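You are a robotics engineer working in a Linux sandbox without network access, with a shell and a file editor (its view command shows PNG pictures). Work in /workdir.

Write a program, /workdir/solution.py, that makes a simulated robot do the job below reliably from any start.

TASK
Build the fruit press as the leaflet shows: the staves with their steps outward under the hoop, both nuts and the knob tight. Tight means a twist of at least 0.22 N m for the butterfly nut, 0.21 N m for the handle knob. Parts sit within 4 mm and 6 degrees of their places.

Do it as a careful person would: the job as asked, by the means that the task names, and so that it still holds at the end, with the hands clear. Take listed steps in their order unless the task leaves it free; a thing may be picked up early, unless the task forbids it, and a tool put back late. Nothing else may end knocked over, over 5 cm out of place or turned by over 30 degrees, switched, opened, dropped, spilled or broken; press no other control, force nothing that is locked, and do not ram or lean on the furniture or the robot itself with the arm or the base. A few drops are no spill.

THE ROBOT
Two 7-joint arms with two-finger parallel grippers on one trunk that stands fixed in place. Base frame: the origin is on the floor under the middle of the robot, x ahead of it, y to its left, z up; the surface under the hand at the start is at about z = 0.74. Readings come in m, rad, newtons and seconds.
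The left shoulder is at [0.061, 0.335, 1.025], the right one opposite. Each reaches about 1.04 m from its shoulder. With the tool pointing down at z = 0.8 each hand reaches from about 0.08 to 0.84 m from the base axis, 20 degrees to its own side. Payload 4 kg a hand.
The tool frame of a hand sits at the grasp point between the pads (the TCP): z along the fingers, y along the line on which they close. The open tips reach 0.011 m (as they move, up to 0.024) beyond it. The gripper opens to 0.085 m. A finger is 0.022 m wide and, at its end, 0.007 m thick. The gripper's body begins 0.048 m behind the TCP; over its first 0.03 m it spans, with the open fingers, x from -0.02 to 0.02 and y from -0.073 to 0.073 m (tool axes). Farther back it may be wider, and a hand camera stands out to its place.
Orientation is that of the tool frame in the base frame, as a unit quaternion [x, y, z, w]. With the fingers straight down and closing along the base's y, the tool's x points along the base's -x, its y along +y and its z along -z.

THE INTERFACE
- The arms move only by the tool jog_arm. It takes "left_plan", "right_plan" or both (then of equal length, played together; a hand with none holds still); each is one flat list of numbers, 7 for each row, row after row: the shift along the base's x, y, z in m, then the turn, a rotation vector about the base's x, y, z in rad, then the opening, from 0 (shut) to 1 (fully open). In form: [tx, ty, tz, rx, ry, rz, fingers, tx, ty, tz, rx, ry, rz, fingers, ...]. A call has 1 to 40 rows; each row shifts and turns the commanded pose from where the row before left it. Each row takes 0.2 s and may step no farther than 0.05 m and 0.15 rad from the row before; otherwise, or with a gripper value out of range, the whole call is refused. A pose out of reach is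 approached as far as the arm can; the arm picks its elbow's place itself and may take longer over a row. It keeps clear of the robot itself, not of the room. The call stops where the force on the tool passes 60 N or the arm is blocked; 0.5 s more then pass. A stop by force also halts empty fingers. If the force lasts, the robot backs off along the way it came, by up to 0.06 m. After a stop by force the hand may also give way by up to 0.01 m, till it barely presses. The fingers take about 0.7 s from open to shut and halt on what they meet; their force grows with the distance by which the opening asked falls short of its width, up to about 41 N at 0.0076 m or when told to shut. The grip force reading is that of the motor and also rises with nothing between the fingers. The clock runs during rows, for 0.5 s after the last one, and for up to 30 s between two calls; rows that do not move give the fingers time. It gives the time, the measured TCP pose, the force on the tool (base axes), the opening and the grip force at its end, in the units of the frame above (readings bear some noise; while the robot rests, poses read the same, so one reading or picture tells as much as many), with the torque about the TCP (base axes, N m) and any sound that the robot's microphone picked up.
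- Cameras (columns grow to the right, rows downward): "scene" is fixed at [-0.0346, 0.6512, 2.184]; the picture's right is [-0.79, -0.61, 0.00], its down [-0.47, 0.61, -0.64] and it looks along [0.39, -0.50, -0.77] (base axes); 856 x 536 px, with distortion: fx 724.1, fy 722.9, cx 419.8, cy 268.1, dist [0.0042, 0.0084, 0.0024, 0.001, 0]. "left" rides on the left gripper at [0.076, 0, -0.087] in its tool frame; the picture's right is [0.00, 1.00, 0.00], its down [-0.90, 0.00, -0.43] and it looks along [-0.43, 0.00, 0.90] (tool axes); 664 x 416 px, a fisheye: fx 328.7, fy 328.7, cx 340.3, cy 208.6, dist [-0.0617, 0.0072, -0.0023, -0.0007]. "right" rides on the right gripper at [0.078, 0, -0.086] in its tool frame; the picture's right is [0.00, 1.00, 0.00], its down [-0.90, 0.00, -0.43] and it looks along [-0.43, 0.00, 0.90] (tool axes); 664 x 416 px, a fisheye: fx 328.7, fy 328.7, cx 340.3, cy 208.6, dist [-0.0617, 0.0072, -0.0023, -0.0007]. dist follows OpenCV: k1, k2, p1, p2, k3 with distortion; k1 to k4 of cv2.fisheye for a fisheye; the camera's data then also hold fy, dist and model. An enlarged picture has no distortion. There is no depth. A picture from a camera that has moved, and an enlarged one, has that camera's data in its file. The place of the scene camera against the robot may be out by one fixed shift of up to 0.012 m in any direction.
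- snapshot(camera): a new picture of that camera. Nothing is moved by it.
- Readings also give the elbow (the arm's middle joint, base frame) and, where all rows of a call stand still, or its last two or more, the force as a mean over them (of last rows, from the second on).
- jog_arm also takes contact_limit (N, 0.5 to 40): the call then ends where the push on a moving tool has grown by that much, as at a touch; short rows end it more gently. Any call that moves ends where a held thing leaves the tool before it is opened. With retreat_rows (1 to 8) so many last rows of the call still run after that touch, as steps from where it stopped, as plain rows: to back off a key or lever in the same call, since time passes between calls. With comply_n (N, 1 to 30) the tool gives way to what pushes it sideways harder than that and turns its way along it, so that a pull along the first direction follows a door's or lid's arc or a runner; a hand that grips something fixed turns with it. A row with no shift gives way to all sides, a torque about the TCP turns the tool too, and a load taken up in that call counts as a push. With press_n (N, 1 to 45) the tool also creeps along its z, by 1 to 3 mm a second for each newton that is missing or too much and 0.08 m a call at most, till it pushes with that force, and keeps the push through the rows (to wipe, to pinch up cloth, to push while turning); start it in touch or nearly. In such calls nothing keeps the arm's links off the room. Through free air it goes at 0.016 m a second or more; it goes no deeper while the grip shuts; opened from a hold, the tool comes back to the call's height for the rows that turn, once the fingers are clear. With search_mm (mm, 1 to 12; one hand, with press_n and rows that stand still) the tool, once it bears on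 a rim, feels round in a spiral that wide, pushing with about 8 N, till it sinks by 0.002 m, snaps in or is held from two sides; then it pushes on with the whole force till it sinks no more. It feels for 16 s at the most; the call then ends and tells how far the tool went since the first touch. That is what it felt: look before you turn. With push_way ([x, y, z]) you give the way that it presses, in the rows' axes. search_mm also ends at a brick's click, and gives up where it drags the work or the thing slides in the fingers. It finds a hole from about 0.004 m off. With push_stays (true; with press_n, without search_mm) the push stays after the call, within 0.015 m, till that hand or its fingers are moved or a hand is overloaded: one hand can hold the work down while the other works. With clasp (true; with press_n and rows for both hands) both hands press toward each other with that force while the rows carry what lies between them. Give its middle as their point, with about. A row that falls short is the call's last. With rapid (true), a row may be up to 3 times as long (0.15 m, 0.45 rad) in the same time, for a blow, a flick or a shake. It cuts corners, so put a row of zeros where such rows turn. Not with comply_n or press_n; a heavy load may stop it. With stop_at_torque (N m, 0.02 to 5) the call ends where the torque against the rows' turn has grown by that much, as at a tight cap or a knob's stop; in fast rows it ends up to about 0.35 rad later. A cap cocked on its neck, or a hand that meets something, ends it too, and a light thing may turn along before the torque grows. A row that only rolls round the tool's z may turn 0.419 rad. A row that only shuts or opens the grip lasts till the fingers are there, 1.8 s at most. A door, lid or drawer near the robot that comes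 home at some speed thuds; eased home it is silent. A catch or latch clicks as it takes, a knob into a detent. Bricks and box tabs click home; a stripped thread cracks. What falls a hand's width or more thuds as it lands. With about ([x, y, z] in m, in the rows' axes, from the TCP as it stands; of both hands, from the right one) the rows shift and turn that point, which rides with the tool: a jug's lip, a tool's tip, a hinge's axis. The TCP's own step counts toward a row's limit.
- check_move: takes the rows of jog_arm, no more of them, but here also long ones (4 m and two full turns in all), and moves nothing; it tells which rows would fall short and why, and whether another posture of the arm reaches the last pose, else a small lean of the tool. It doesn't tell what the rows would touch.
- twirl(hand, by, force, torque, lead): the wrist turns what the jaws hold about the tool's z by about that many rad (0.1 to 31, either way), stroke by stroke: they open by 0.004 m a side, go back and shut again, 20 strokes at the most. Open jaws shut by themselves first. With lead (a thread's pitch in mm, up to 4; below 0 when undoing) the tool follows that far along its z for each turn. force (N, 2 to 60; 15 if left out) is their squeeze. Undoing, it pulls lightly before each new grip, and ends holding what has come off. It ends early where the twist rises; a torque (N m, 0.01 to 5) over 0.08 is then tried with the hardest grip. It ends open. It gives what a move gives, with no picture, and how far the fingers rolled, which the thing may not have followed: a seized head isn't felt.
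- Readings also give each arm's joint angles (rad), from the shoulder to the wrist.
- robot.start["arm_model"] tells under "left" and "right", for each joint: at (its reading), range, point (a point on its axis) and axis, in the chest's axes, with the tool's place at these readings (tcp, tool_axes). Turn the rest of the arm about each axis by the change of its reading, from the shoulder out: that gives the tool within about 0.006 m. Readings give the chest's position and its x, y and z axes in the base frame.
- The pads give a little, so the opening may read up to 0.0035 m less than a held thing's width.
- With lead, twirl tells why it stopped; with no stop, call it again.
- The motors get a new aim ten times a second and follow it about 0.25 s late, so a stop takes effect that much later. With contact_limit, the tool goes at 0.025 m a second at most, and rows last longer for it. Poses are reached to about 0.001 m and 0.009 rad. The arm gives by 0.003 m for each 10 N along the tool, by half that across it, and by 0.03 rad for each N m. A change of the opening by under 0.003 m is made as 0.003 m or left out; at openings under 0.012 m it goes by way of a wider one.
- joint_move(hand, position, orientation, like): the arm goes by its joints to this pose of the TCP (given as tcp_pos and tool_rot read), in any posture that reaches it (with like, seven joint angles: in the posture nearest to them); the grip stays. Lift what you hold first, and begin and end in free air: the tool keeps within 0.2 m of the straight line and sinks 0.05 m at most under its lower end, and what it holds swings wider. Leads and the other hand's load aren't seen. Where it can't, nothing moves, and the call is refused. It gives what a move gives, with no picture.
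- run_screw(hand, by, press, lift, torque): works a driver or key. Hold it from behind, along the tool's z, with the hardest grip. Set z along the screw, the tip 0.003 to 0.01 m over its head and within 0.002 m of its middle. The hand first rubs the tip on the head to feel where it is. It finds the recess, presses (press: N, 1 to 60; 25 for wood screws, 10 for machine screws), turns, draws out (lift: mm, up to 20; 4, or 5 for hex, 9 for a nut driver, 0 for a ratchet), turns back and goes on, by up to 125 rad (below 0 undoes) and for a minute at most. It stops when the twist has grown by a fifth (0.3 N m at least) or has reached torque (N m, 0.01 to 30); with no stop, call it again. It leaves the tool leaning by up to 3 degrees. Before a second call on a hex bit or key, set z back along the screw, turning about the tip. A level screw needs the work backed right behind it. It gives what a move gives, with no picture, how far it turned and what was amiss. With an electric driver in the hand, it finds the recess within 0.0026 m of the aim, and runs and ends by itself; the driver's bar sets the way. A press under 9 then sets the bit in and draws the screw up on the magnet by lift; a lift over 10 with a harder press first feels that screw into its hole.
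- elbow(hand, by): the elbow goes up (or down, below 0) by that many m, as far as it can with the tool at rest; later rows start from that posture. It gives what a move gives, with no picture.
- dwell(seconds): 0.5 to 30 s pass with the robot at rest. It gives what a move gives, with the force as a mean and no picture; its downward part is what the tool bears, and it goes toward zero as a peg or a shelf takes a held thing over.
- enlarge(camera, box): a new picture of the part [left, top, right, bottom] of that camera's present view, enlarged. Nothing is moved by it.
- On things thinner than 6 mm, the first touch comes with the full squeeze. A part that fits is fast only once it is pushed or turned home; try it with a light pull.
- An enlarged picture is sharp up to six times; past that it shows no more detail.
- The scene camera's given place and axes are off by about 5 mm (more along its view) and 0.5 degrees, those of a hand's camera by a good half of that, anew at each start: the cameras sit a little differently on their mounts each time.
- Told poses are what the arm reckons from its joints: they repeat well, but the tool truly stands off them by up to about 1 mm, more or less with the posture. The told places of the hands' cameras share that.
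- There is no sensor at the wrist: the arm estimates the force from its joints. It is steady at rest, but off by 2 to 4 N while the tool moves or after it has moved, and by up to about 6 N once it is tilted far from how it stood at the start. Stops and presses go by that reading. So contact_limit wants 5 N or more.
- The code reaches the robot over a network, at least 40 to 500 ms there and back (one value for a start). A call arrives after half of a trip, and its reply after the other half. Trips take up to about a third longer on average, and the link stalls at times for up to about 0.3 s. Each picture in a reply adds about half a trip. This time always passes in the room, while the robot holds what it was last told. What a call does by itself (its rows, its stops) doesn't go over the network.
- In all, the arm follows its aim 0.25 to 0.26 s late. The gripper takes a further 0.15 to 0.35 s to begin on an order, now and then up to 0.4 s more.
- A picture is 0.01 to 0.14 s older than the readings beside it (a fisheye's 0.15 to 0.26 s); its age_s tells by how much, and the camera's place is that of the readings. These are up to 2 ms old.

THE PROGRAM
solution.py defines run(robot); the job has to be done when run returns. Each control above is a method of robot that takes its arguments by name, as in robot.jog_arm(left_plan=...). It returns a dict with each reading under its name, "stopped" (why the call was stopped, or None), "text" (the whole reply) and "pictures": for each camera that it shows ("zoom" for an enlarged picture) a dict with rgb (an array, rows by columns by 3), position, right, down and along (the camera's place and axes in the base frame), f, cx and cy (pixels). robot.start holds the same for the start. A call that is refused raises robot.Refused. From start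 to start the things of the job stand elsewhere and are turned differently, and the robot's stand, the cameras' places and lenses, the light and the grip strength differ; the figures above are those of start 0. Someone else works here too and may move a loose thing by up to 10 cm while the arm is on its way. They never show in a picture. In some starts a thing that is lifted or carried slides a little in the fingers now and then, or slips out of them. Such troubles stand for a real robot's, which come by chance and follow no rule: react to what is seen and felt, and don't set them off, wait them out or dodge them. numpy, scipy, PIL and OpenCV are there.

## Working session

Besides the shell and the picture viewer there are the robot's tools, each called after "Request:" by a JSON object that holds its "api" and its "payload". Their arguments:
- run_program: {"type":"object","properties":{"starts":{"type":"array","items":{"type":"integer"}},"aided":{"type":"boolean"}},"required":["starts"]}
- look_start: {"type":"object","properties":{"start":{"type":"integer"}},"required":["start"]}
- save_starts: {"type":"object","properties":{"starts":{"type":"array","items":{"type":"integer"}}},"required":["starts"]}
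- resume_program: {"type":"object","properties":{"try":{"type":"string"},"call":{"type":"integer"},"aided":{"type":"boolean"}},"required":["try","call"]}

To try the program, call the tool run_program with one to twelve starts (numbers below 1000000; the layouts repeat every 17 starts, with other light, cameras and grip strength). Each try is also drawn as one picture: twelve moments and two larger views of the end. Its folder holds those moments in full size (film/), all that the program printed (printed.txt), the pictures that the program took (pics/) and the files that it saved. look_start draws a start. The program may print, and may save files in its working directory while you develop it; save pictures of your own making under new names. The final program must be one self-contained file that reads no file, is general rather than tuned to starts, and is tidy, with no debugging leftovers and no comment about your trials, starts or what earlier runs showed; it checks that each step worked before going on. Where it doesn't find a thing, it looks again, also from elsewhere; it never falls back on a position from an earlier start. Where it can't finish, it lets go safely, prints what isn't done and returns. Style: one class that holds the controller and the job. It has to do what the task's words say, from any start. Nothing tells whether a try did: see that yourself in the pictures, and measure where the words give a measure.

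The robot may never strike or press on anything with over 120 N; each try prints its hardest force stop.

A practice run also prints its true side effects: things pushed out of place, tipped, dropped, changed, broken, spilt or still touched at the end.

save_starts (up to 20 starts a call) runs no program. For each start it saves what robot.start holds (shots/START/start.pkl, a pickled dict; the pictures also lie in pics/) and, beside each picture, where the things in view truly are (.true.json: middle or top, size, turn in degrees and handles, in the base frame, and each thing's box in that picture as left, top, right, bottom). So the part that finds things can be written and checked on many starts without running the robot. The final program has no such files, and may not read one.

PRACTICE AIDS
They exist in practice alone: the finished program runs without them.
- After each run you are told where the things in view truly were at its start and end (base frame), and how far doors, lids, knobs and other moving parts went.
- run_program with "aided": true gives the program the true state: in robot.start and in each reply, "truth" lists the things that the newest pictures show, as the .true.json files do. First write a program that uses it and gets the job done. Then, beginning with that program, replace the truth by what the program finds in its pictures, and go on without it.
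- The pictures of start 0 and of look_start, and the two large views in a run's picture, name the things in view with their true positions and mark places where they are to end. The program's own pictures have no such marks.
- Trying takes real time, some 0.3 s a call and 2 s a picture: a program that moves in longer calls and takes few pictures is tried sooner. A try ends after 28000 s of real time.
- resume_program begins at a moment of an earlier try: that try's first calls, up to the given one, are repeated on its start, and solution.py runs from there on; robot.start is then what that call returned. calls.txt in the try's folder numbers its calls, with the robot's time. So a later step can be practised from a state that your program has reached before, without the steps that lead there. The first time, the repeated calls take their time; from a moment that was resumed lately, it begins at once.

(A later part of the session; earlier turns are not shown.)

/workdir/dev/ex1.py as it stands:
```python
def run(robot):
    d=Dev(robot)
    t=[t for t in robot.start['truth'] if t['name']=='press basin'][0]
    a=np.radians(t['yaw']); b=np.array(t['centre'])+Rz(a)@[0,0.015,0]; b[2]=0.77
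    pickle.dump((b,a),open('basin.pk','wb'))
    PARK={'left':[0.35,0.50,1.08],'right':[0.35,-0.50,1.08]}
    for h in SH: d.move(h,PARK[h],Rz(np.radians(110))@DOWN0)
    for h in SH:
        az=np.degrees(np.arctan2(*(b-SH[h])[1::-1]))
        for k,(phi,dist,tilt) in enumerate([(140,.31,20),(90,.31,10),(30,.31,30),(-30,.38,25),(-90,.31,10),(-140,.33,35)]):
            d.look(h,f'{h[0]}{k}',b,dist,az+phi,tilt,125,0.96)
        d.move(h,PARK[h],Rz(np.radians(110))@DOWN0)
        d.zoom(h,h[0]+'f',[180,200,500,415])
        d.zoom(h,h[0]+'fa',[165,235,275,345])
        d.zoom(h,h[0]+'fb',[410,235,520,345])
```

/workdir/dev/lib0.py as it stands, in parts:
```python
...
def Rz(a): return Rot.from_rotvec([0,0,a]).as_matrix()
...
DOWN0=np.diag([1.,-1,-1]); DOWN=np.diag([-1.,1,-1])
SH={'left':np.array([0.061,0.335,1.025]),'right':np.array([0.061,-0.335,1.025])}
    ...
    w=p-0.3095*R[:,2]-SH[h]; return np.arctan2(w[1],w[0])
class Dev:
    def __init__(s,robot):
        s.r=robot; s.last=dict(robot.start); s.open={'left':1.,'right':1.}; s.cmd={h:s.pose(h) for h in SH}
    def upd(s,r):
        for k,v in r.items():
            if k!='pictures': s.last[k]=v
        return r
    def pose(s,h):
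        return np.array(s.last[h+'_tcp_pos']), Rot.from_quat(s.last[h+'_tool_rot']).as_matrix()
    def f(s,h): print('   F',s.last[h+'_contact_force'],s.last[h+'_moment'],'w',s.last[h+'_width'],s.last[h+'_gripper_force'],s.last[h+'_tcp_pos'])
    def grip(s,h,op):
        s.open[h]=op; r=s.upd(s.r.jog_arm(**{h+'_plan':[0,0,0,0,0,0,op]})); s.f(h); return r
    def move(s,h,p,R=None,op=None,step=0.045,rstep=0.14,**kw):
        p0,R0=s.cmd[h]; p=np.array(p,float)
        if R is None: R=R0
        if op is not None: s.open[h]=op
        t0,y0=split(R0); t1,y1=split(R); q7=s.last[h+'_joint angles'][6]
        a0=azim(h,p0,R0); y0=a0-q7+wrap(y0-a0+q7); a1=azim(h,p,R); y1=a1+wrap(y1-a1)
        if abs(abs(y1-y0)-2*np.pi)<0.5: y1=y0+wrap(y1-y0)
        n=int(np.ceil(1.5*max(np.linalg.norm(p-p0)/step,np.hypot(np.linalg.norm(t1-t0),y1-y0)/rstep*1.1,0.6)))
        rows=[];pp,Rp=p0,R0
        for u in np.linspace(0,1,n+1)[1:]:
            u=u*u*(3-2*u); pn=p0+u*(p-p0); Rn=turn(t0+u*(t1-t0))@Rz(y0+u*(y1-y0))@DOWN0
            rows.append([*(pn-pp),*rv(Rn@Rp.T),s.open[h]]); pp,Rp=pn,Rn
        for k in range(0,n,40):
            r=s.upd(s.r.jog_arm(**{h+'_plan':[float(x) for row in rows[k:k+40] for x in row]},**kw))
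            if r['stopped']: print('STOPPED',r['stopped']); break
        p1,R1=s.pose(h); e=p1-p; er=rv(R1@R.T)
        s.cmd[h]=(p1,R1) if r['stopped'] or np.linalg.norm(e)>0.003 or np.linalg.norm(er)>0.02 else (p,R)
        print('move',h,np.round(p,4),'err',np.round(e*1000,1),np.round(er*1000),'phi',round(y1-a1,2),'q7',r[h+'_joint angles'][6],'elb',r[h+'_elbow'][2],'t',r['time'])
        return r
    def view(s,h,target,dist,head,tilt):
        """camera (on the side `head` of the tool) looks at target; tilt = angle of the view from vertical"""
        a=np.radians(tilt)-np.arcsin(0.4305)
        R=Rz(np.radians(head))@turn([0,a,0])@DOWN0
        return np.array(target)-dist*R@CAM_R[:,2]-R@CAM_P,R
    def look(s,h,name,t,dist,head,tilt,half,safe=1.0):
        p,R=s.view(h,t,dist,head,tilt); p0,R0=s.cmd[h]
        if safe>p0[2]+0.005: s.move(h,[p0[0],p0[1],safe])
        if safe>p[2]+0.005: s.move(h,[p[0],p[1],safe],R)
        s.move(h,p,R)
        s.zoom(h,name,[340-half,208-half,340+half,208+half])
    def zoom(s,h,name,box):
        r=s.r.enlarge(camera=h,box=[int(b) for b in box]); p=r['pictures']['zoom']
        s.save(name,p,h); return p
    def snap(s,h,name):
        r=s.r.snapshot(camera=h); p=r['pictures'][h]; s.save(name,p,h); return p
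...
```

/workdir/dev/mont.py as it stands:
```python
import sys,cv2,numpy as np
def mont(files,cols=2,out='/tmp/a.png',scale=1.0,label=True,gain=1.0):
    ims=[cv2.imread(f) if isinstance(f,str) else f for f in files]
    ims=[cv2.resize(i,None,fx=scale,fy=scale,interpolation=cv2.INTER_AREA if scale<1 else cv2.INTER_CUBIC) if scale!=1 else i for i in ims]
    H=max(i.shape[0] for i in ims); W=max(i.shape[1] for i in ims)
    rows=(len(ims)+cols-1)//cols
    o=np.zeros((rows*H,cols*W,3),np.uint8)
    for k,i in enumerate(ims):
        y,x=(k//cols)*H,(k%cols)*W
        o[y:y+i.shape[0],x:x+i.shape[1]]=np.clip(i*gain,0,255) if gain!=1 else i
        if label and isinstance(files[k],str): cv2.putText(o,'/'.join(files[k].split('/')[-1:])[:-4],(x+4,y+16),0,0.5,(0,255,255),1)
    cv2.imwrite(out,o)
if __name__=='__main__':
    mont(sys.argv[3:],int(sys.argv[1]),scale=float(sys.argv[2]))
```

Request:
{"api": "run_program", "payload": {"starts": [9,16,14,22], "aided": true}}

```text
start 9: the program ran to its end; ended at 75 s after 40 calls; force stops 0; side effects: none; picture: runs/006_start9/film.png
truly, at the start (base frame, m): press basin middle [0.489, -0.012, 0.829], turned -98.0 degrees; stave middle [0.529, 0.337, 0.796], turned 91.0 degrees; stave middle [0.529, 0.301, 0.796], turned 91.0 degrees; stave middle [0.53, 0.265, 0.796], turned 91.0 degrees; stave middle [0.531, 0.229, 0.796], turned 91.0 degrees; stave middle [0.532, 0.193, 0.796], turned 91.0 degrees; stave middle [0.701, 0.324, 0.796], turned 78.0 degrees; stave middle [0.694, 0.289, 0.796], turned 78.0 degrees; stave middle [0.686, 0.254, 0.796], turned 78.0 degrees; stave middle [0.679, 0.219, 0.796], turned 78.0 degrees; stave middle [0.671, 0.184, 0.796], turned 78.0 degrees; hoop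 middle [0.413, 0.252, 0.748], turned 169.0 degrees; press beam middle [0.728, -0.322, 0.796], turned -149.0 degrees; press handle middle [0.665, -0.022, 0.746], turned -119.0 degrees; butterfly nut middle [0.481, -0.255, 0.75], turned -37.0 degrees; butterfly nut middle [0.447, -0.197, 0.75], turned -146.0 degrees
truly, at the end (base frame, m): press basin middle [0.489, -0.012, 0.829], turned -98.0 degrees; stave middle [0.529, 0.337, 0.796], turned 91.0 degrees; stave middle [0.529, 0.301, 0.796], turned 91.0 degrees; stave middle [0.53, 0.265, 0.796], turned 91.0 degrees; stave middle [0.531, 0.229, 0.796], turned 91.0 degrees; stave middle [0.532, 0.193, 0.796], turned 91.0 degrees; stave middle [0.701, 0.324, 0.796], turned 78.0 degrees; stave middle [0.694, 0.289, 0.796], turned 78.0 degrees; stave middle [0.686, 0.254, 0.796], turned 78.0 degrees; stave middle [0.679, 0.219, 0.796], turned 78.0 degrees; stave middle [0.671, 0.184, 0.796], turned 78.0 degrees; hoop middle [0.413, 0.252, 0.748], turned 169.0 degrees; press beam middle [0.728, -0.322, 0.796], turned -149.0 degrees; press handle middle [0.665, -0.022, 0.746], turned -119.0 degrees; butterfly nut middle [0.481, -0.255, 0.75], turned -37.0 degrees; butterfly nut middle [0.447, -0.197, 0.75], turned -146.0 degrees
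move left [0.35 0.5  1.08] err [ 0.   0.  -0.6] [-2. -3. -1.] phi 1.4 q7 -1.375 elb 1.4449 t 13.4
move right [ 0.35 -0.5   1.08] err [ 61.8 257.5 -19.7] [2.000e+00 2.000e+00 2.593e+03] phi 2.44 q7 3.063 elb 1.2212 t 19.2
move left [0.4961 0.0234 0.9681] err [-0.1 -0.1 -0.5] [ 2. -3.  2.] phi 2.43 q7 -2.585 elb 1.356 t 23.5
move left [ 0.5059 -0.0115  0.9717] err [-0.4  0.4 -0.3] [-0.  1.  2.] phi 1.71 q7 -1.951 elb 1.3431 t 26.8
move left [ 0.5752 -0.0244  0.9584] err [ 0.1  0.  -0.4] [ 5.  3. -0.] phi 0.45 q7 -0.665 elb 1.2573 t 30.5
move left [ 0.5353 -0.093   1.0274] err [-0.4 -0.1 -0.5] [-0.  2.  5.] phi -0.46 q7 0.243 elb 1.2689 t 34.1
move left [ 0.5018 -0.0167  0.9717] err [-0.2  0.1 -0.1] [-0. -1. -1.] phi -1.71 q7 1.185 elb 1.266 t 37.8
move left [ 0.4042 -0.0171  0.9678] err [-0.8  0.1 -0.3] [-3. -3.  3.] phi -2.23 q7 1.522 elb 1.3259 t 41.3
move left [0.35 0.5  1.08] err [-0.2  0.7 -0.7] [-3.  2. -1.] phi 1.4 q7 -1.459 elb 1.444 t 55.1
move right [ 0.4657 -0.0114  0.9681] err [ -60.7 -223.5   86.7] [  66. -100. 1499.] phi 2.43 q7 3.068 elb 1.214 t 59.4
move right [ 0.5019 -0.0114  0.9717] err [-104.8 -209.6   74.3] [  66. -400. 2445.] phi 1.72 q7 3.06 elb 1.196 t 64.0
move right [0.5332 0.0517 0.9584] err [-136.7 -269.9   86.2] [   46.   -62. -2756.] phi 0.45 q7 3.065 elb 1.1951 t 65.6
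move right [ 0.5883 -0.0053  1.0274] err [-191.9 -210.7   15.7] [   74.    11. -1699.] phi -0.46 q7 3.068 elb 1.194 t 67.1
move right [ 0.5058 -0.0167  0.9717] err [-107.8 -191.9   69.2] [ 311.   40. -626.] phi -1.72 q7 3.061 elb 1.192 t 68.6
move right [ 0.4796 -0.1108  0.9678] err [-0.2  0.8 -1.2] [-2. -1. -1.] phi -2.22 q7 3.004 elb 1.16 t 70.8
move right [ 0.35 -0.5   1.08] err [ 121.7  373.2 -108.1] [  -4. -224. 2697.] phi 2.44 q7 3.063 elb 1.0871 t 74.0

start 16: the program ran to its end; ended at 86 s after 40 calls; force stops 0; side effects: none; picture: runs/006_start16/film.png
truly, at the start (base frame, m): press basin middle [0.455, -0.052, 0.829], turned 83.0 degrees; stave middle [0.584, 0.294, 0.796], turned 89.0 degrees; stave middle [0.584, 0.258, 0.796], turned 89.0 degrees; stave middle [0.583, 0.222, 0.796], turned 89.0 degrees; stave middle [0.583, 0.186, 0.796], turned 89.0 degrees; stave middle [0.582, 0.15, 0.796], turned 89.0 degrees; stave middle [0.669, 0.253, 0.796], turned 87.0 degrees; stave middle [0.667, 0.217, 0.796], turned 87.0 degrees; stave middle [0.665, 0.181, 0.796], turned 87.0 degrees; stave middle [0.663, 0.145, 0.796], turned 87.0 degrees; stave middle [0.661, 0.109, 0.796], turned 87.0 degrees; hoop middle [0.437, 0.2, 0.748], turned 114.0 degrees; press beam middle [0.729, -0.364, 0.796], turned -160.0 degrees; press handle middle [0.518, -0.326, 0.746], turned -94.0 degrees; butterfly nut middle [0.702, -0.045, 0.75], turned 137.0 degrees; butterfly nut middle [0.46, -0.246, 0.75], turned 104.0 degrees
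truly, at the end (base frame, m): press basin middle [0.455, -0.052, 0.829], turned 83.0 degrees; stave middle [0.584, 0.294, 0.796], turned 89.0 degrees; stave middle [0.584, 0.258, 0.796], turned 89.0 degrees; stave middle [0.583, 0.222, 0.796], turned 89.0 degrees; stave middle [0.583, 0.186, 0.796], turned 89.0 degrees; stave middle [0.582, 0.15, 0.796], turned 89.0 degrees; stave middle [0.669, 0.253, 0.796], turned 87.0 degrees; stave middle [0.667, 0.217, 0.796], turned 87.0 degrees; stave middle [0.665, 0.181, 0.796], turned 87.0 degrees; stave middle [0.663, 0.145, 0.796], turned 87.0 degrees; stave middle [0.661, 0.109, 0.796], turned 87.0 degrees; hoop middle [0.437, 0.2, 0.748], turned 114.0 degrees; press beam middle [0.729, -0.364, 0.796], turned -160.0 degrees; press handle middle [0.518, -0.326, 0.746], turned -94.0 degrees; butterfly nut middle [0.702, -0.045, 0.75], turned 137.0 degrees; butterfly nut middle [0.46, -0.246, 0.75], turned 104.0 degrees
move left [0.35 0.5  1.08] err [-0.4  0.6 -0.3] [ 2. -1. -1.] phi 1.4 q7 -1.365 elb 1.445 t 13.8
move right [ 0.35 -0.5   1.08] err [121.1 241.9 -30.2] [  -4.   -6. 2394.] phi 2.44 q7 3.061 elb 1.209 t 19.9
move left [ 0.4371 -0.012   0.9681] err [ 0.1 -0.3 -0.1] [2. 3. 2.] phi 2.43 q7 -2.56 elb 1.371 t 24.4
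move left [ 0.4424 -0.0479  0.9717] err [-0.2  0.1 -0.6] [ 2. -4. -1.] phi 1.72 q7 -1.958 elb 1.36 t 28.2
move left [ 0.5096 -0.0694  0.9584] err [-0.5  0.4 -0.5] [2. 2. 3.] phi 0.45 q7 -0.703 elb 1.2821 t 32.4
move left [ 0.4614 -0.1324  1.0274] err [ 3.7  3.9 -4.1] [-4. 19. 17.] phi -0.46 q7 0.176 elb 1.2881 t 36.7
move left [ 0.4378 -0.0525  0.9717] err [-3.8 -4.1  3.8] [-16. -18. -11.] phi -1.72 q7 1.154 elb 1.2802 t 41.0
move left [ 0.3409 -0.0407  0.9678] err [-0.4 -0.2 -0.4] [-0. -3. -1.] phi -2.22 q7 1.48 elb 1.3331 t 45.1
move left [0.35 0.5  1.08] err [-0.8  0.6  0.7] [ 1.  2. -1.] phi 1.4 q7 -1.522 elb 1.4423 t 60.0
move right [ 0.4019 -0.0481  0.9681] err [  59.4 -199.9   75.7] [  51. -111. 1297.] phi 2.43 q7 3.061 elb 1.1992 t 66.0
move right [ 0.4381 -0.0476  0.9717] err [  16.5 -194.2   67.4] [  29. -368. 2209.] phi 1.74 q7 3.065 elb 1.193 t 70.2
move right [0.4684 0.0161 0.9584] err [ -18.2 -251.1   76.7] [   31.   -84. -2974.] phi 0.44 q7 3.065 elb 1.1879 t 72.8
move right [ 0.5244 -0.0399  1.0274] err [ -75.  -193.1    8.3] [ 6.400e+01 -1.000e+00 -1.919e+03] phi -0.45 q7 3.068 elb 1.189 t 75.0
move right [ 0.4421 -0.0528  0.9717] err [   6.4 -175.9   61.3] [ 305.   21. -842.] phi -1.74 q7 3.065 elb 1.186 t 76.9
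move right [ 0.4175 -0.1473  0.9678] err [-0.5  1.  -0.4] [-1. -0. -5.] phi -2.18 q7 2.892 elb 1.177 t 79.4
move right [ 0.35 -0.5   1.08] err [  58.3  323.  -102.8] [ -28. -222. 2870.] phi 2.44 q7 3.06 elb 1.0959 t 84.1

start 14: the program ran to its end; ended at 81 s after 40 calls; force stops 0; side effects: none; picture: runs/006_start14/film.png
truly, at the start (base frame, m): press basin middle [0.446, -0.074, 0.829], turned 128.0 degrees; stave middle [0.516, 0.259, 0.796], turned 68.0 degrees; stave middle [0.502, 0.225, 0.796], turned 68.0 degrees; stave middle [0.488, 0.192, 0.796], turned 68.0 degrees; stave middle [0.475, 0.159, 0.796], turned 68.0 degrees; stave middle [0.461, 0.125, 0.796], turned 68.0 degrees; stave middle [0.595, 0.284, 0.796], turned 90.0 degrees; stave middle [0.595, 0.248, 0.796], turned 90.0 degrees; stave middle [0.595, 0.212, 0.796], turned 90.0 degrees; stave middle [0.595, 0.176, 0.796], turned 90.0 degrees; stave middle [0.594, 0.14, 0.796], turned 90.0 degrees; hoop middle [0.714, 0.006, 0.748], turned -169.0 degrees; press beam middle [0.717, -0.305, 0.796], turned 98.0 degrees; press handle middle [0.541, -0.369, 0.746], turned -65.0 degrees; butterfly nut middle [0.394, -0.311, 0.75], turned 158.0 degrees; butterfly nut middle [0.635, -0.149, 0.75], turned -12.0 degrees
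truly, at the end (base frame, m): press basin middle [0.446, -0.074, 0.829], turned 128.0 degrees; stave middle [0.516, 0.259, 0.796], turned 68.0 degrees; stave middle [0.502, 0.225, 0.796], turned 68.0 degrees; stave middle [0.488, 0.192, 0.796], turned 68.0 degrees; stave middle [0.475, 0.159, 0.796], turned 68.0 degrees; stave middle [0.461, 0.125, 0.796], turned 68.0 degrees; stave middle [0.595, 0.284, 0.796], turned 90.0 degrees; stave middle [0.595, 0.248, 0.796], turned 90.0 degrees; stave middle [0.595, 0.212, 0.796], turned 90.0 degrees; stave middle [0.595, 0.176, 0.796], turned 90.0 degrees; stave middle [0.594, 0.14, 0.796], turned 90.0 degrees; hoop middle [0.714, 0.006, 0.748], turned -169.0 degrees; press beam middle [0.717, -0.305, 0.796], turned 98.0 degrees; press handle middle [0.541, -0.369, 0.746], turned -65.0 degrees; butterfly nut middle [0.394, -0.311, 0.75], turned 158.0 degrees; butterfly nut middle [0.635, -0.149, 0.75], turned -12.0 degrees
move left [0.35 0.5  1.08] err [ 0.5 -0.2  0. ] [ 1.  2. -1.] phi 1.4 q7 -1.367 elb 1.4449 t 13.5
move right [ 0.35 -0.5   1.08] err [ 62.8 263.6  -8.6] [-4.000e+00 -1.000e+00  2.582e+03] phi 2.44 q7 3.065 elb 1.231 t 19.4
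move left [ 0.433  -0.045   0.9681] err [-0.  -0.5 -0.7] [-3. -2.  5.] phi 2.43 q7 -2.536 elb 1.3609 t 24.0
move left [ 0.4366 -0.0811  0.9717] err [ 0.5  0.1 -0.3] [-0. -0.  2.] phi 1.71 q7 -1.911 elb 1.3488 t 27.4
move left [ 0.5026 -0.1058  0.9584] err [-0.   0.  -0.6] [ 2.  2. -1.] phi 0.45 q7 -0.653 elb 1.2658 t 31.2
move left [ 0.4515 -0.1664  1.0274] err [11.  10.7 -7.1] [ 7. 47. 79.] phi -0.46 q7 0.497 elb 1.289 t 37.2
move left [ 0.4317 -0.0854  0.9717] err [-9.5 -9.2  6.3] [-44. -27. -38.] phi -1.71 q7 1.796 elb 1.363 t 41.2
move left [ 0.3355 -0.0689  0.9678] err [-0.7 -0.3  0.1] [-1.  3. -5.] phi -2.23 q7 2.108 elb 1.4091 t 44.6
move left [0.35 0.5  1.08] err [-0.7  0.5 -0.4] [ 5.  4. -6.] phi 1.4 q7 -1.326 elb 1.4451 t 59.2
move right [ 0.3961 -0.0792  0.9681] err [   9.8 -150.4   96.8] [  57. -103. 1517.] phi 2.43 q7 3.065 elb 1.2248 t 63.8
move right [ 0.4324 -0.0805  0.9717] err [ -35.8 -139.5   84.5] [  66. -402. 2460.] phi 1.75 q7 3.061 elb 1.2059 t 68.3
move right [ 0.4658 -0.0185  0.9584] err [ -71.3 -197.3   94.5] [   47.   -67. -2727.] phi 0.43 q7 3.061 elb 1.202 t 70.4
move right [ 0.5189 -0.0773  1.0274] err [-124.5 -136.    24.3] [   72.     7. -1668.] phi -0.44 q7 3.065 elb 1.2021 t 72.0
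move right [ 0.436  -0.0859  0.9717] err [ -42.4 -122.9   76.8] [ 309.   36. -597.] phi -1.75 q7 3.063 elb 1.203 t 73.5
move right [ 0.4067 -0.1791  0.9678] err [-0.   0.3 -0.3] [-0. -3.  3.] phi -2.16 q7 2.827 elb 1.1591 t 75.5
move right [ 0.35 -0.5   1.08] err [  48.5  291.7 -101.6] [ -38. -220. 2856.] phi 2.44 q7 3.06 elb 1.099 t 79.5

start 22: the program ran to its end; ended at 58 s after 39 calls; force stops 0; side effects: none; picture: runs/006_start22/film.png
truly, at the start (base frame, m): press basin middle [0.514, 0.08, 0.829], turned 177.0 degrees; stave middle [0.576, 0.418, 0.796], turned 93.0 degrees; stave middle [0.577, 0.382, 0.796], turned 93.0 degrees; stave middle [0.579, 0.346, 0.796], turned 93.0 degrees; stave middle [0.581, 0.31, 0.796], turned 93.0 degrees; stave middle [0.582, 0.274, 0.796], turned 93.0 degrees; stave middle [0.693, 0.357, 0.796], turned 83.0 degrees; stave middle [0.689, 0.321, 0.796], turned 83.0 degrees; stave middle [0.685, 0.285, 0.796], turned 83.0 degrees; stave middle [0.68, 0.25, 0.796], turned 83.0 degrees; stave middle [0.676, 0.214, 0.796], turned 83.0 degrees; hoop middle [0.424, 0.345, 0.748], turned -43.0 degrees; press beam middle [0.695, -0.204, 0.796], turned -80.0 degrees; press handle middle [0.515, -0.225, 0.746], turned 93.0 degrees; butterfly nut middle [0.41, -0.323, 0.75], turned 52.0 degrees; butterfly nut middle [0.458, -0.134, 0.75], turned 122.0 degrees
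truly, at the end (base frame, m): press basin middle [0.514, 0.08, 0.829], turned 177.0 degrees; stave middle [0.576, 0.418, 0.796], turned 93.0 degrees; stave middle [0.577, 0.382, 0.796], turned 93.0 degrees; stave middle [0.579, 0.346, 0.796], turned 93.0 degrees; stave middle [0.581, 0.31, 0.796], turned 93.0 degrees; stave middle [0.582, 0.274, 0.796], turned 93.0 degrees; stave middle [0.693, 0.357, 0.796], turned 83.0 degrees; stave middle [0.689, 0.321, 0.796], turned 83.0 degrees; stave middle [0.685, 0.285, 0.796], turned 83.0 degrees; stave middle [0.68, 0.25, 0.796], turned 83.0 degrees; stave middle [0.676, 0.214, 0.796], turned 83.0 degrees; hoop middle [0.424, 0.345, 0.748], turned -43.0 degrees; press beam middle [0.695, -0.204, 0.796], turned -80.0 degrees; press handle middle [0.515, -0.225, 0.746], turned 93.0 degrees; butterfly nut middle [0.41, -0.323, 0.75], turned 52.0 degrees; butterfly nut middle [0.458, -0.134, 0.75], turned 122.0 degrees
move left [0.35 0.5  1.08] err [ 0.1  0.  -0.2] [0. 0. 2.] phi 1.4 q7 -1.283 elb 1.4439 t 3.6
move right [ 0.35 -0.5   1.08] err [127.2 261.1 -38.5] [-1.000e+00 -2.000e+00  2.424e+03] phi 2.44 q7 3.065 elb 1.2009 t 9.0
move left [0.5007 0.1011 0.9681] err [-0.3  0.1 -0.6] [-0.  2. -0.] phi 2.43 q7 -2.1 elb 1.3621 t 12.6
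move left [0.5149 0.0678 0.9717] err [-0.5  0.3 -0.3] [-0. -2. -1.] phi 1.72 q7 -1.506 elb 1.3619 t 15.6
move left [0.5853 0.064  0.9584] err [-0.1  0.6  0.2] [-2.  2.  5.] phi 0.44 q7 -0.344 elb 1.318 t 19.0
move left [ 0.5546 -0.0092  1.0274] err [ 0.1 -0.  -0.2] [ 2.  3. -2.] phi -0.45 q7 0.468 elb 1.3351 t 22.3
move left [0.5115 0.0622 0.9717] err [-0.4  0.6  0.4] [-3. -4.  3.] phi -1.72 q7 1.67 elb 1.3699 t 25.7
move left [0.4148 0.0491 0.9678] err [0.6 0.2 0.3] [ 3. -1. -1.] phi -2.21 q7 1.96 elb 1.4161 t 28.9
move left [0.35 0.5  1.08] err [-0.8 -0.6  0. ] [ 2. -4. -1.] phi 1.4 q7 -1.36 elb 1.4449 t 41.9
move right [0.475  0.064  0.9681] err [  -5.  -294.4   68. ] [  53. -106. 1231.] phi 2.43 q7 3.067 elb 1.1959 t 45.7
move right [0.511  0.0675 0.9717] err [ -48.2 -288.5   60.5] [  49. -360. 2144.] phi 1.7 q7 3.061 elb 1.1869 t 48.7
move right [0.5361 0.1334 0.9584] err [ -74.8 -349.6   71.3] [   22.   -87. -3054.] phi 0.45 q7 3.063 elb 1.1818 t 50.2
move right [0.5965 0.082  1.0274] err [-135.7 -296.1    1.3] [ 6.600e+01 -1.000e+00 -1.999e+03] phi -0.46 q7 3.063 elb 1.182 t 51.5
move right [0.5154 0.0626 0.9717] err [ -55.1 -270.6   55.7] [ 305.   35. -930.] phi -1.7 q7 3.061 elb 1.1839 t 52.6
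move right [ 0.4985 -0.0336  0.9678] err [-0.5  0.7  0.2] [ 5.  1. -1.] phi -2.25 q7 3.058 elb 1.078 t 54.9
move right [ 0.35 -0.5   1.08] err [ 139.5  459.4 -111.5] [   5. -229. 2674.] phi 2.44 q7 3.06 elb 1.0791 t 57.6
```

```bash
cd /workdir; ls runs; grep -h '^move' runs/006*/printed.txt | cut -c1-150
```

```text
002_start3
003_start12
004_start12
005_start12
006_start14
006_start16
006_start22
006_start9
move left [0.35 0.5  1.08] err [ 0.5 -0.2  0. ] [ 1.  2. -1.] phi 1.4 q7 -1.367 elb 1.4449 t 13.5
move right [ 0.35 -0.5   1.08] err [ 62.8 263.6  -8.6] [-4.000e+00 -1.000e+00  2.582e+03] phi 2.44 q7 3.065 elb 1.231 t 19.4
move left [ 0.433  -0.045   0.9681] err [-0.  -0.5 -0.7] [-3. -2.  5.] phi 2.43 q7 -2.536 elb 1.3609 t 24.0
move left [ 0.4366 -0.0811  0.9717] err [ 0.5  0.1 -0.3] [-0. -0.  2.] phi 1.71 q7 -1.911 elb 1.3488 t 27.4
move left [ 0.5026 -0.1058  0.9584] err [-0.   0.  -0.6] [ 2.  2. -1.] phi 0.45 q7 -0.653 elb 1.2658 t 31.2
move left [ 0.4515 -0.1664  1.0274] err [11.  10.7 -7.1] [ 7. 47. 79.] phi -0.46 q7 0.497 elb 1.289 t 37.2
move left [ 0.4317 -0.0854  0.9717] err [-9.5 -9.2  6.3] [-44. -27. -38.] phi -1.71 q7 1.796 elb 1.363 t 41.2
move left [ 0.3355 -0.0689  0.9678] err [-0.7 -0.3  0.1] [-1.  3. -5.] phi -2.23 q7 2.108 elb 1.4091 t 44.6
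move left [0.35 0.5  1.08] err [-0.7  0.5 -0.4] [ 5.  4. -6.] phi 1.4 q7 -1.326 elb 1.4451 t 59.2
move right [ 0.3961 -0.0792  0.9681] err [   9.8 -150.4   96.8] [  57. -103. 1517.] phi 2.43 q7 3.065 elb 1.2248 t 63.8
move right [ 0.4324 -0.0805  0.9717] err [ -35.8 -139.5   84.5] [  66. -402. 2460.] phi 1.75 q7 3.061 elb 1.2059 t 68.3
move right [ 0.4658 -0.0185  0.9584] err [ -71.3 -197.3   94.5] [   47.   -67. -2727.] phi 0.43 q7 3.061 elb 1.202 t 70.4
move right [ 0.5189 -0.0773  1.0274] err [-124.5 -136.    24.3] [   72.     7. -1668.] phi -0.44 q7 3.065 elb 1.2021 t 72.0
move right [ 0.436  -0.0859  0.9717] err [ -42.4 -122.9   76.8] [ 309.   36. -597.] phi -1.75 q7 3.063 elb 1.203 t 73.5
move right [ 0.4067 -0.1791  0.9678] err [-0.   0.3 -0.3] [-0. -3.  3.] phi -2.16 q7 2.827 elb 1.1591 t 75.5
move right [ 0.35 -0.5   1.08] err [  48.5  291.7 -101.6] [ -38. -220. 2856.] phi 2.44 q7 3.06 elb 1.099 t 79.5
move left [0.35 0.5  1.08] err [-0.4  0.6 -0.3] [ 2. -1. -1.] phi 1.4 q7 -1.365 elb 1.445 t 13.8
move right [ 0.35 -0.5   1.08] err [121.1 241.9 -30.2] [  -4.   -6. 2394.] phi 2.44 q7 3.061 elb 1.209 t 19.9
move left [ 0.4371 -0.012   0.9681] err [ 0.1 -0.3 -0.1] [2. 3. 2.] phi 2.43 q7 -2.56 elb 1.371 t 24.4
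move left [ 0.4424 -0.0479  0.9717] err [-0.2  0.1 -0.6] [ 2. -4. -1.] phi 1.72 q7 -1.958 elb 1.36 t 28.2
move left [ 0.5096 -0.0694  0.9584] err [-0.5  0.4 -0.5] [2. 2. 3.] phi 0.45 q7 -0.703 elb 1.2821 t 32.4
move left [ 0.4614 -0.1324  1.0274] err [ 3.7  3.9 -4.1] [-4. 19. 17.] phi -0.46 q7 0.176 elb 1.2881 t 36.7
move left [ 0.4378 -0.0525  0.9717] err [-3.8 -4.1  3.8] [-16. -18. -11.] phi -1.72 q7 1.154 elb 1.2802 t 41.0
move left [ 0.3409 -0.0407  0.9678] err [-0.4 -0.2 -0.4] [-0. -3. -1.] phi -2.22 q7 1.48 elb 1.3331 t 45.1
move left [0.35 0.5  1.08] err [-0.8  0.6  0.7] [ 1.  2. -1.] phi 1.4 q7 -1.522 elb 1.4423 t 60.0
move right [ 0.4019 -0.0481  0.9681] err [  59.4 -199.9   75.7] [  51. -111. 1297.] phi 2.43 q7 3.061 elb 1.1992 t 66.0
move right [ 0.4381 -0.0476  0.9717] err [  16.5 -194.2   67.4] [  29. -368. 2209.] phi 1.74 q7 3.065 elb 1.193 t 70.2
move right [0.4684 0.0161 0.9584] err [ -18.2 -251.1   76.7] [   31.   -84. -2974.] phi 0.44 q7 3.065 elb 1.1879 t 72.8
move right [ 0.5244 -0.0399  1.0274] err [ -75.  -193.1    8.3] [ 6.400e+01 -1.000e+00 -1.919e+03] phi -0.45 q7 3.068 elb 1.189 t 75.0
move right [ 0.4421 -0.0528  0.9717] err [   6.4 -175.9   61.3] [ 305.   21. -842.] phi -1.74 q7 3.065 elb 1.186 t 76.9
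move right [ 0.4175 -0.1473  0.9678] err [-0.5  1.  -0.4] [-1. -0. -5.] phi -2.18 q7 2.892 elb 1.177 t 79.4
move right [ 0.35 -0.5   1.08] err [  58.3  323.  -102.8] [ -28. -222. 2870.] phi 2.44 q7 3.06 elb 1.0959 t 84.1
move left [0.35 0.5  1.08] err [ 0.1  0.  -0.2] [0. 0. 2.] phi 1.4 q7 -1.283 elb 1.4439 t 3.6
move right [ 0.35 -0.5   1.08] err [127.2 261.1 -38.5] [-1.000e+00 -2.000e+00  2.424e+03] phi 2.44 q7 3.065 elb 1.2009 t 9.0
move left [0.5007 0.1011 0.9681] err [-0.3  0.1 -0.6] [-0.  2. -0.] phi 2.43 q7 -2.1 elb 1.3621 t 12.6
move left [0.5149 0.0678 0.9717] err [-0.5  0.3 -0.3] [-0. -2. -1.] phi 1.72 q7 -1.506 elb 1.3619 t 15.6
move left [0.5853 0.064  0.9584] err [-0.1  0.6  0.2] [-2.  2.  5.] phi 0.44 q7 -0.344 elb 1.318 t 19.0
move left [ 0.5546 -0.0092  1.0274] err [ 0.1 -0.  -0.2] [ 2.  3. -2.] phi -0.45 q7 0.468 elb 1.3351 t 22.3
move left [0.5115 0.0622 0.9717] err [-0.4  0.6  0.4] [-3. -4.  3.] phi -1.72 q7 1.67 elb 1.3699 t 25.7
move left [0.4148 0.0491 0.9678] err [0.6 0.2 0.3] [ 3. -1. -1.] phi -2.21 q7 1.96 elb 1.4161 t 28.9
move left [0.35 0.5  1.08] err [-0.8 -0.6  0. ] [ 2. -4. -1.] phi 1.4 q7 -1.36 elb 1.4449 t 41.9
move right [0.475  0.064  0.9681] err [  -5.  -294.4   68. ] [  53. -106. 1231.] phi 2.43 q7 3.067 elb 1.1959 t 45.7
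move right [0.511  0.0675 0.9717] err [ -48.2 -288.5   60.5] [  49. -360. 2144.] phi 1.7 q7 3.061 elb 1.1869 t 48.7
move right [0.5361 0.1334 0.9584] err [ -74.8 -349.6   71.3] [   22.   -87. -3054.] phi 0.45 q7 3.063 elb 1.1818 t 50.2
move right [0.5965 0.082  1.0274] err [-135.7 -296.1    1.3] [ 6.600e+01 -1.000e+00 -1.999e+03] phi -0.46 q7 3.063 elb 1.182 t 51.5
move right [0.5154 0.0626 0.9717] err [ -55.1 -270.6   55.7] [ 305.   35. -930.] phi -1.7 q7 3.061 elb 1.1839 t 52.6
move right [ 0.4985 -0.0336  0.9678] err [-0.5  0.7  0.2] [ 5.  1. -1.] phi -2.25 q7 3.058 elb 1.078 t 54.9
move right [ 0.35 -0.5   1.08] err [ 139.5  459.4 -111.5] [   5. -229. 2674.] phi 2.44 q7 3.06 elb 1.0791 t 57.6
move left [0.35 0.5  1.08] err [ 0.   0.  -0.6] [-2. -3. -1.] phi 1.4 q7 -1.375 elb 1.4449 t 13.4
move right [ 0.35 -0.5   1.08] err [ 61.8 257.5 -19.7] [2.000e+00 2.000e+00 2.593e+03] phi 2.44 q7 3.063 elb 1.2212 t 19.2
move left [0.4961 0.0234 0.9681] err [-0.1 -0.1 -0.5] [ 2. -3.  2.] phi 2.43 q7 -2.585 elb 1.356 t 23.5
move left [ 0.5059 -0.0115  0.9717] err [-0.4  0.4 -0.3] [-0.  1.  2.] phi 1.71 q7 -1.951 elb 1.3431 t 26.8
move left [ 0.5752 -0.0244  0.9584] err [ 0.1  0.  -0.4] [ 5.  3. -0.] phi 0.45 q7 -0.665 elb 1.2573 t 30.5
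move left [ 0.5353 -0.093   1.0274] err [-0.4 -0.1 -0.5] [-0.  2.  5.] phi -0.46 q7 0.243 elb 1.2689 t 34.1
move left [ 0.5018 -0.0167  0.9717] err [-0.2  0.1 -0.1] [-0. -1. -1.] phi -1.71 q7 1.185 elb 1.266 t 37.8
move left [ 0.4042 -0.0171  0.9678] err [-0.8  0.1 -0.3] [-3. -3.  3.] phi -2.23 q7 1.522 elb 1.3259 t 41.3
move left [0.35 0.5  1.08] err [-0.2  0.7 -0.7] [-3.  2. -1.] phi 1.4 q7 -1.459 elb 1.444 t 55.1
move right [ 0.4657 -0.0114  0.9681] err [ -60.7 -223.5   86.7] [  66. -100. 1499.] phi 2.43 q7 3.068 elb 1.214 t 59.4
move right [ 0.5019 -0.0114  0.9717] err [-104.8 -209.6   74.3] [  66. -400. 2445.] phi 1.72 q7 3.06 elb 1.196 t 64.0
move right [0.5332 0.0517 0.9584] err [-136.7 -269.9   86.2] [   46.   -62. -2756.] phi 0.45 q7 3.065 elb 1.1951 t 65.6
move right [ 0.5883 -0.0053  1.0274] err [-191.9 -210.7   15.7] [   74.    11. -1699.] phi -0.46 q7 3.068 elb 1.194 t 67.1
move right [ 0.5058 -0.0167  0.9717] err [-107.8 -191.9   69.2] [ 311.   40. -626.] phi -1.72 q7 3.061 elb 1.192 t 68.6
move right [ 0.4796 -0.1108  0.9678] err [-0.2  0.8 -1.2] [-2. -1. -1.] phi -2.22 q7 3.004 elb 1.16 t 70.8
move right [ 0.35 -0.5   1.08] err [ 121.7  373.2 -108.1] [  -4. -224. 2697.] phi 2.44 q7 3.063 elb 1.0871 t 74.0
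```

```bash
cd /workdir; python3 - <<'EOF'
s=open('dev/lib0.py').read()
s=s.replace("q7=s.last[h+'_joint angles'][6]\n","q7=s.last[h+'_joint angles'][6]*(1 if h=='left' else -1)\n")
s=s.replace("class Dev:","def log(*a):\n    with open('log.txt','a') as f: print(*a,file=f)\nclass Dev:").replace("print('move'","log('move'").replace("print('   F'","log('   F'").replace("print('STOPPED'","log('STOPPED'")
open('dev/lib0.py','w').write(s)
s=open('dev/ex1.py').read()
s=s.replace("for h in SH: d.move(h,PARK[h],Rz(np.radians(110))@DOWN0)","HEAD={'left':Rz(-1.3)@DOWN0,'right':Rz(-2.2)@DOWN0}\n    for h in SH: d.move(h,PARK[h],HEAD[h])")
s=s.replace("d.move(h,PARK[h],Rz(np.radians(110))@DOWN0)\n        d.zoom","d.move(h,PARK[h],HEAD[h])\n        d.zoom")
s+='''    if abs(b[0]-0.502)<0.01:
        for k,(hd,tl) in enumerate([(91,75),(60,60),(-89,75),(-130,55)]):
            d.look('left',f's{k}',[0.529,0.337,0.81] if hd>0 else [0.532,0.193,0.81],0.26,hd,tl,75,1.0)
        d.look('left','s4',[0.53,0.265,0.80],0.3,10,50,125,1.0)
        d.move('left',[0.5,0.3,1.05])
        d.move('left',[0.5,0.2,1.1],Rz(-2.4)@DOWN0); d.snap('left','lf0')
        d.move('left',[0.42,0.16,1.0],Rz(0)@DOWN0)
        d.move('right',[0.45,-0.3,1.1],Rz(-2.4)@DOWN0); d.snap('right','lf1')
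        for k,(hd,op) in enumerate([(0,1),(0,0.2),(-90,0.2),(-90,1)]):
            d.move('left',[0.42,0.16,0.95],Rz(np.radians(hd))@DOWN0,op=op); d.grip('left',op)
            p,R=d.view('right',[0.42,0.16,1.02],0.38,-90,85); d.move('right',p,R)
            d.zoom('right',f'gr{k}',[190,58,490,358])
'''
open('dev/ex1.py','w').write(s)
EOF
cat dev/lib0.py dev/ex1.py > solution.py
```

```text
(no output)
```

Request:
{"api": "run_program", "payload": {"starts": [9,33,22], "aided": true}}

```text
start 9: the program ran to its end; ended at 170 s after 77 calls; force stops 0; side effects: none; picture: runs/007_start9/film.png
truly, at the start (base frame, m): press basin middle [0.489, -0.012, 0.829], turned -98.0 degrees; stave middle [0.529, 0.337, 0.796], turned 91.0 degrees; stave middle [0.529, 0.301, 0.796], turned 91.0 degrees; stave middle [0.53, 0.265, 0.796], turned 91.0 degrees; stave middle [0.531, 0.229, 0.796], turned 91.0 degrees; stave middle [0.532, 0.193, 0.796], turned 91.0 degrees; stave middle [0.701, 0.324, 0.796], turned 78.0 degrees; stave middle [0.694, 0.289, 0.796], turned 78.0 degrees; stave middle [0.686, 0.254, 0.796], turned 78.0 degrees; stave middle [0.679, 0.219, 0.796], turned 78.0 degrees; stave middle [0.671, 0.184, 0.796], turned 78.0 degrees; hoop middle [0.413, 0.252, 0.748], turned 169.0 degrees; press beam middle [0.728, -0.322, 0.796], turned -149.0 degrees; press handle middle [0.665, -0.022, 0.746], turned -119.0 degrees; butterfly nut middle [0.481, -0.255, 0.75], turned -37.0 degrees; butterfly nut middle [0.447, -0.197, 0.75], turned -146.0 degrees
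truly, at the end (base frame, m): press basin middle [0.489, -0.012, 0.829], turned -98.0 degrees; stave middle [0.529, 0.337, 0.796], turned 91.0 degrees; stave middle [0.529, 0.301, 0.796], turned 91.0 degrees; stave middle [0.53, 0.265, 0.796], turned 91.0 degrees; stave middle [0.531, 0.229, 0.796], turned 91.0 degrees; stave middle [0.532, 0.193, 0.796], turned 91.0 degrees; stave middle [0.701, 0.324, 0.796], turned 78.0 degrees; stave middle [0.694, 0.289, 0.796], turned 78.0 degrees; stave middle [0.686, 0.254, 0.796], turned 78.0 degrees; stave middle [0.679, 0.219, 0.796], turned 78.0 degrees; stave middle [0.671, 0.184, 0.796], turned 78.0 degrees; hoop middle [0.413, 0.252, 0.748], turned 169.0 degrees; press beam middle [0.728, -0.322, 0.796], turned -149.0 degrees; press handle middle [0.665, -0.022, 0.746], turned -119.0 degrees; butterfly nut middle [0.481, -0.255, 0.75], turned -37.0 degrees; butterfly nut middle [0.447, -0.197, 0.75], turned -146.0 degrees

start 33: the program ran to its end; ended at 93 s after 36 calls; force stops 0; side effects: none; picture: runs/007_start33/film.png
truly, at the start (base frame, m): press basin middle [0.455, -0.052, 0.829], turned 83.0 degrees; stave middle [0.584, 0.294, 0.796], turned 89.0 degrees; stave middle [0.584, 0.258, 0.796], turned 89.0 degrees; stave middle [0.583, 0.222, 0.796], turned 89.0 degrees; stave middle [0.583, 0.186, 0.796], turned 89.0 degrees; stave middle [0.582, 0.15, 0.796], turned 89.0 degrees; stave middle [0.669, 0.253, 0.796], turned 87.0 degrees; stave middle [0.667, 0.217, 0.796], turned 87.0 degrees; stave middle [0.665, 0.181, 0.796], turned 87.0 degrees; stave middle [0.663, 0.145, 0.796], turned 87.0 degrees; stave middle [0.661, 0.109, 0.796], turned 87.0 degrees; hoop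 middle [0.437, 0.2, 0.748], turned 114.0 degrees; press beam middle [0.729, -0.364, 0.796], turned -160.0 degrees; press handle middle [0.518, -0.326, 0.746], turned -94.0 degrees; butterfly nut middle [0.702, -0.045, 0.75], turned 137.0 degrees; butterfly nut middle [0.46, -0.246, 0.75], turned 104.0 degrees
truly, at the end (base frame, m): press basin middle [0.455, -0.052, 0.829], turned 83.0 degrees; stave middle [0.584, 0.294, 0.796], turned 89.0 degrees; stave middle [0.584, 0.258, 0.796], turned 89.0 degrees; stave middle [0.583, 0.222, 0.796], turned 89.0 degrees; stave middle [0.583, 0.186, 0.796], turned 89.0 degrees; stave middle [0.582, 0.15, 0.796], turned 89.0 degrees; stave middle [0.669, 0.253, 0.796], turned 87.0 degrees; stave middle [0.667, 0.217, 0.796], turned 87.0 degrees; stave middle [0.665, 0.181, 0.796], turned 87.0 degrees; stave middle [0.663, 0.145, 0.796], turned 87.0 degrees; stave middle [0.661, 0.109, 0.796], turned 87.0 degrees; hoop middle [0.437, 0.2, 0.748], turned 114.0 degrees; press beam middle [0.729, -0.364, 0.796], turned -160.0 degrees; press handle middle [0.518, -0.326, 0.746], turned -94.0 degrees; butterfly nut middle [0.702, -0.045, 0.75], turned 137.0 degrees; butterfly nut middle [0.46, -0.246, 0.75], turned 104.0 degrees

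start 22: the program ran to its end; ended at 92 s after 37 calls; force stops 0; side effects: none; picture: runs/007_start22/film.png
truly, at the start (base frame, m): press basin middle [0.514, 0.08, 0.829], turned 177.0 degrees; stave middle [0.576, 0.418, 0.796], turned 93.0 degrees; stave middle [0.577, 0.382, 0.796], turned 93.0 degrees; stave middle [0.579, 0.346, 0.796], turned 93.0 degrees; stave middle [0.581, 0.31, 0.796], turned 93.0 degrees; stave middle [0.582, 0.274, 0.796], turned 93.0 degrees; stave middle [0.693, 0.357, 0.796], turned 83.0 degrees; stave middle [0.689, 0.321, 0.796], turned 83.0 degrees; stave middle [0.685, 0.285, 0.796], turned 83.0 degrees; stave middle [0.68, 0.25, 0.796], turned 83.0 degrees; stave middle [0.676, 0.214, 0.796], turned 83.0 degrees; hoop middle [0.424, 0.345, 0.748], turned -43.0 degrees; press beam middle [0.695, -0.204, 0.796], turned -80.0 degrees; press handle middle [0.515, -0.225, 0.746], turned 93.0 degrees; butterfly nut middle [0.41, -0.323, 0.75], turned 52.0 degrees; butterfly nut middle [0.458, -0.134, 0.75], turned 122.0 degrees
truly, at the end (base frame, m): press basin middle [0.514, 0.08, 0.829], turned 177.0 degrees; stave middle [0.576, 0.418, 0.796], turned 93.0 degrees; stave middle [0.577, 0.382, 0.796], turned 93.0 degrees; stave middle [0.579, 0.346, 0.796], turned 93.0 degrees; stave middle [0.581, 0.31, 0.796], turned 93.0 degrees; stave middle [0.582, 0.274, 0.796], turned 93.0 degrees; stave middle [0.693, 0.357, 0.796], turned 83.0 degrees; stave middle [0.689, 0.321, 0.796], turned 83.0 degrees; stave middle [0.685, 0.285, 0.796], turned 83.0 degrees; stave middle [0.68, 0.25, 0.796], turned 83.0 degrees; stave middle [0.676, 0.214, 0.796], turned 83.0 degrees; hoop middle [0.424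, 0.345, 0.748], turned -43.0 degrees; press beam middle [0.695, -0.204, 0.796], turned -80.0 degrees; press handle middle [0.515, -0.225, 0.746], turned 93.0 degrees; butterfly nut middle [0.41, -0.323, 0.75], turned 52.0 degrees; butterfly nut middle [0.458, -0.134, 0.75], turned 122.0 degrees
```

```bash
cd /workdir; tail -n +10 runs/007_start9/log.txt | cut -c1-130; d=runs/007_start9;  python3 dev/mont.py 3 0.8 $d/s[0-2].png $d/gr[0-2].png
```

```text
move right [ 0.4657 -0.0114  0.9681] err [ 0.6 -0.7  0.7] [-4.  0. -5.] phi 2.43 q7 2.019 elb 1.328 t 65.7
move right [ 0.5019 -0.0114  0.9717] err [ 0.8 -1.2  0.3] [-1.  1. -6.] phi 1.72 q7 1.417 elb 1.3309 t 69.0
move right [0.5332 0.0517 0.9584] err [-0.  -0.1  0.5] [-2.  1. -6.] phi 0.45 q7 0.316 elb 1.2939 t 72.6
move right [ 0.5883 -0.0053  1.0274] err [ 0.1 -1.2  0.4] [-5.  4. -1.] phi -0.46 q7 -0.503 elb 1.3118 t 76.3
move right [ 0.5058 -0.0167  0.9717] err [ 0.  -1.3  1. ] [ 4.  0. -3.] phi -1.72 q7 -1.731 elb 1.3642 t 79.9
move right [ 0.4796 -0.1108  0.9678] err [ 0.2 -0.5  0.8] [ 7.  1. -5.] phi -2.22 q7 -2.047 elb 1.4138 t 83.4
move right [ 0.35 -0.5   1.08] err [-0.6 -1.3  0.2] [ 3. -1. -1.] phi -1.68 q7 -1.613 elb 1.445 t 87.5
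move left [0.5266 0.4729 1.    ] err [-0.3 -0.3  0. ] [-1. -2.  2.] phi 0.91 q7 -1.1 elb 1.2922 t 96.5
move left [0.5266 0.4729 0.8793] err [-0.5 -0.2  0.5] [-4. -3.  1.] phi 0.91 q7 -0.974 elb 1.2391 t 98.2
move left [0.5266 0.4729 1.    ] err [-0.3 -0.4  0.6] [-0. -3.  3.] phi 0.91 q7 -1.107 elb 1.2921 t 100.3
move left [0.5857 0.4351 1.    ] err [ 0.   0.1 -0.1] [-0.  0. -1.] phi 0.66 q7 -0.922 elb 1.242 t 102.8
move left [0.5857 0.4351 0.9122] err [-1.1  0.4  0.1] [-3.  1. -1.] phi 0.66 q7 -0.873 elb 1.223 t 104.3
move left [0.5857 0.4351 1.    ] err [-0.1  0.4  1. ] [ 1. -1.  1.] phi 0.66 q7 -0.923 elb 1.2429 t 105.9
move left [0.5344 0.0571 1.    ] err [-0.4  7.3  0.3] [-27. -35.  32.] phi -0.73 q7 1.126 elb 1.1951 t 113.5
move left [0.5344 0.0571 0.8793] err [ 0.1  0.4 -1. ] [-2.  2.  1.] phi -0.73 q7 1.03 elb 1.142 t 115.3
move left [0.5344 0.0571 1.    ] err [  0.    1.  -17.7] [-2.  2.  1.] phi -0.73 q7 1.145 elb 1.179 t 117.3
move left [0.4652 0.1133 1.    ] err [-0.2  0.5 -1.4] [-5. -5. -5.] phi -1.43 q7 1.538 elb 1.396 t 120.2
move left [0.4652 0.1133 0.9216] err [-0.3  0.4 -1.2] [-3. -4. -5.] phi -1.43 q7 1.489 elb 1.3711 t 121.7
move left [0.4652 0.1133 1.    ] err [-0.2  0.9 -0.2] [-6. -2. -6.] phi -1.43 q7 1.543 elb 1.3961 t 123.3
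move left [0.6526 0.2866 1.    ] err [-20.7 -18.1   1.4] [ -43. -122. -267.] phi 0.21 q7 0.026 elb 1.2438 t 129.8
move left [0.6526 0.2866 0.946 ] err [-18.8 -16.   45.8] [ -40. -106. -221.] phi 0.21 q7 -0.052 elb 1.234 t 130.9
move left [0.5  0.3  1.05] err [0.2 0.7 0.7] [-2. -2.  2.] phi -0.01 q7 -0.019 elb 1.379 t 133.1
move left [0.5 0.2 1.1] err [0.1 0.8 0.3] [ 2.  1. -1.] phi -2.1 q7 1.899 elb 1.4101 t 139.4
move left [0.42 0.16 1.  ] err [-0.2  0.8  0.7] [ 2. -2. -2.] phi 0.45 q7 -0.504 elb 1.4309 t 146.2
move right [ 0.45 -0.3   1.1 ] err [ 0.  -0.6  0.4] [-2. -1. -3.] phi -2.49 q7 -2.407 elb 1.4381 t 148.7
move left [0.42 0.16 0.95] err [0.1 0.9 0.2] [ 4.  0. -4.] phi 0.45 q7 -0.52 elb 1.4242 t 150.1
   F [-0.3, -0.8, 1.0] [0.14, -0.03, 0.04] w 0.085 0.0 [0.4201, 0.1609, 0.9505]
move right [ 0.42   -0.1054  1.0752] err [ 0.3 -1.3  0.8] [ 2. -1. -2.] phi -1.47 q7 -0.895 elb 1.4291 t 155.0
move left [0.42 0.16 0.95] err [0.1 0.9 0.4] [ 2. -2. -2.] phi 0.45 q7 -0.52 elb 1.424 t 157.2
   F [0.3, -1.0, 0.2] [0.2, 0.0, 0.02] w 0.0175 0.0 [0.4201, 0.1609, 0.9505]
move right [ 0.42   -0.1054  1.0752] err [ 0.2 -1.2  0.8] [ 2. -1. -2.] phi -1.47 q7 -0.897 elb 1.4291 t 159.1
move left [0.42 0.16 0.95] err [ 0.   0.7 -0.4] [-3. -0. -1.] phi -1.12 q7 0.895 elb 1.4172 t 163.9
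   F [2.1, -1.6, -1.2] [0.38, 0.2, -0.11] w 0.0175 0.0 [0.4199, 0.1604, 0.9498]
move right [ 0.42   -0.1054  1.0752] err [ 0.2 -1.2  0.8] [ 2. -1. -2.] phi -1.47 q7 -0.897 elb 1.4291 t 165.8
move left [0.42 0.16 0.95] err [-0.1  0.4 -0.2] [-1. -1. -1.] phi -1.12 q7 0.894 elb 1.4172 t 167.8
   F [1.9, -1.4, -1.0] [0.37, 0.17, -0.11] w 0.085 0.0 [0.4199, 0.1604, 0.9498]
move right [ 0.42   -0.1054  1.0752] err [ 0.2 -1.2  0.8] [ 0. -1. -4.] phi -1.47 q7 -0.897 elb 1.4291 t 169.7
```

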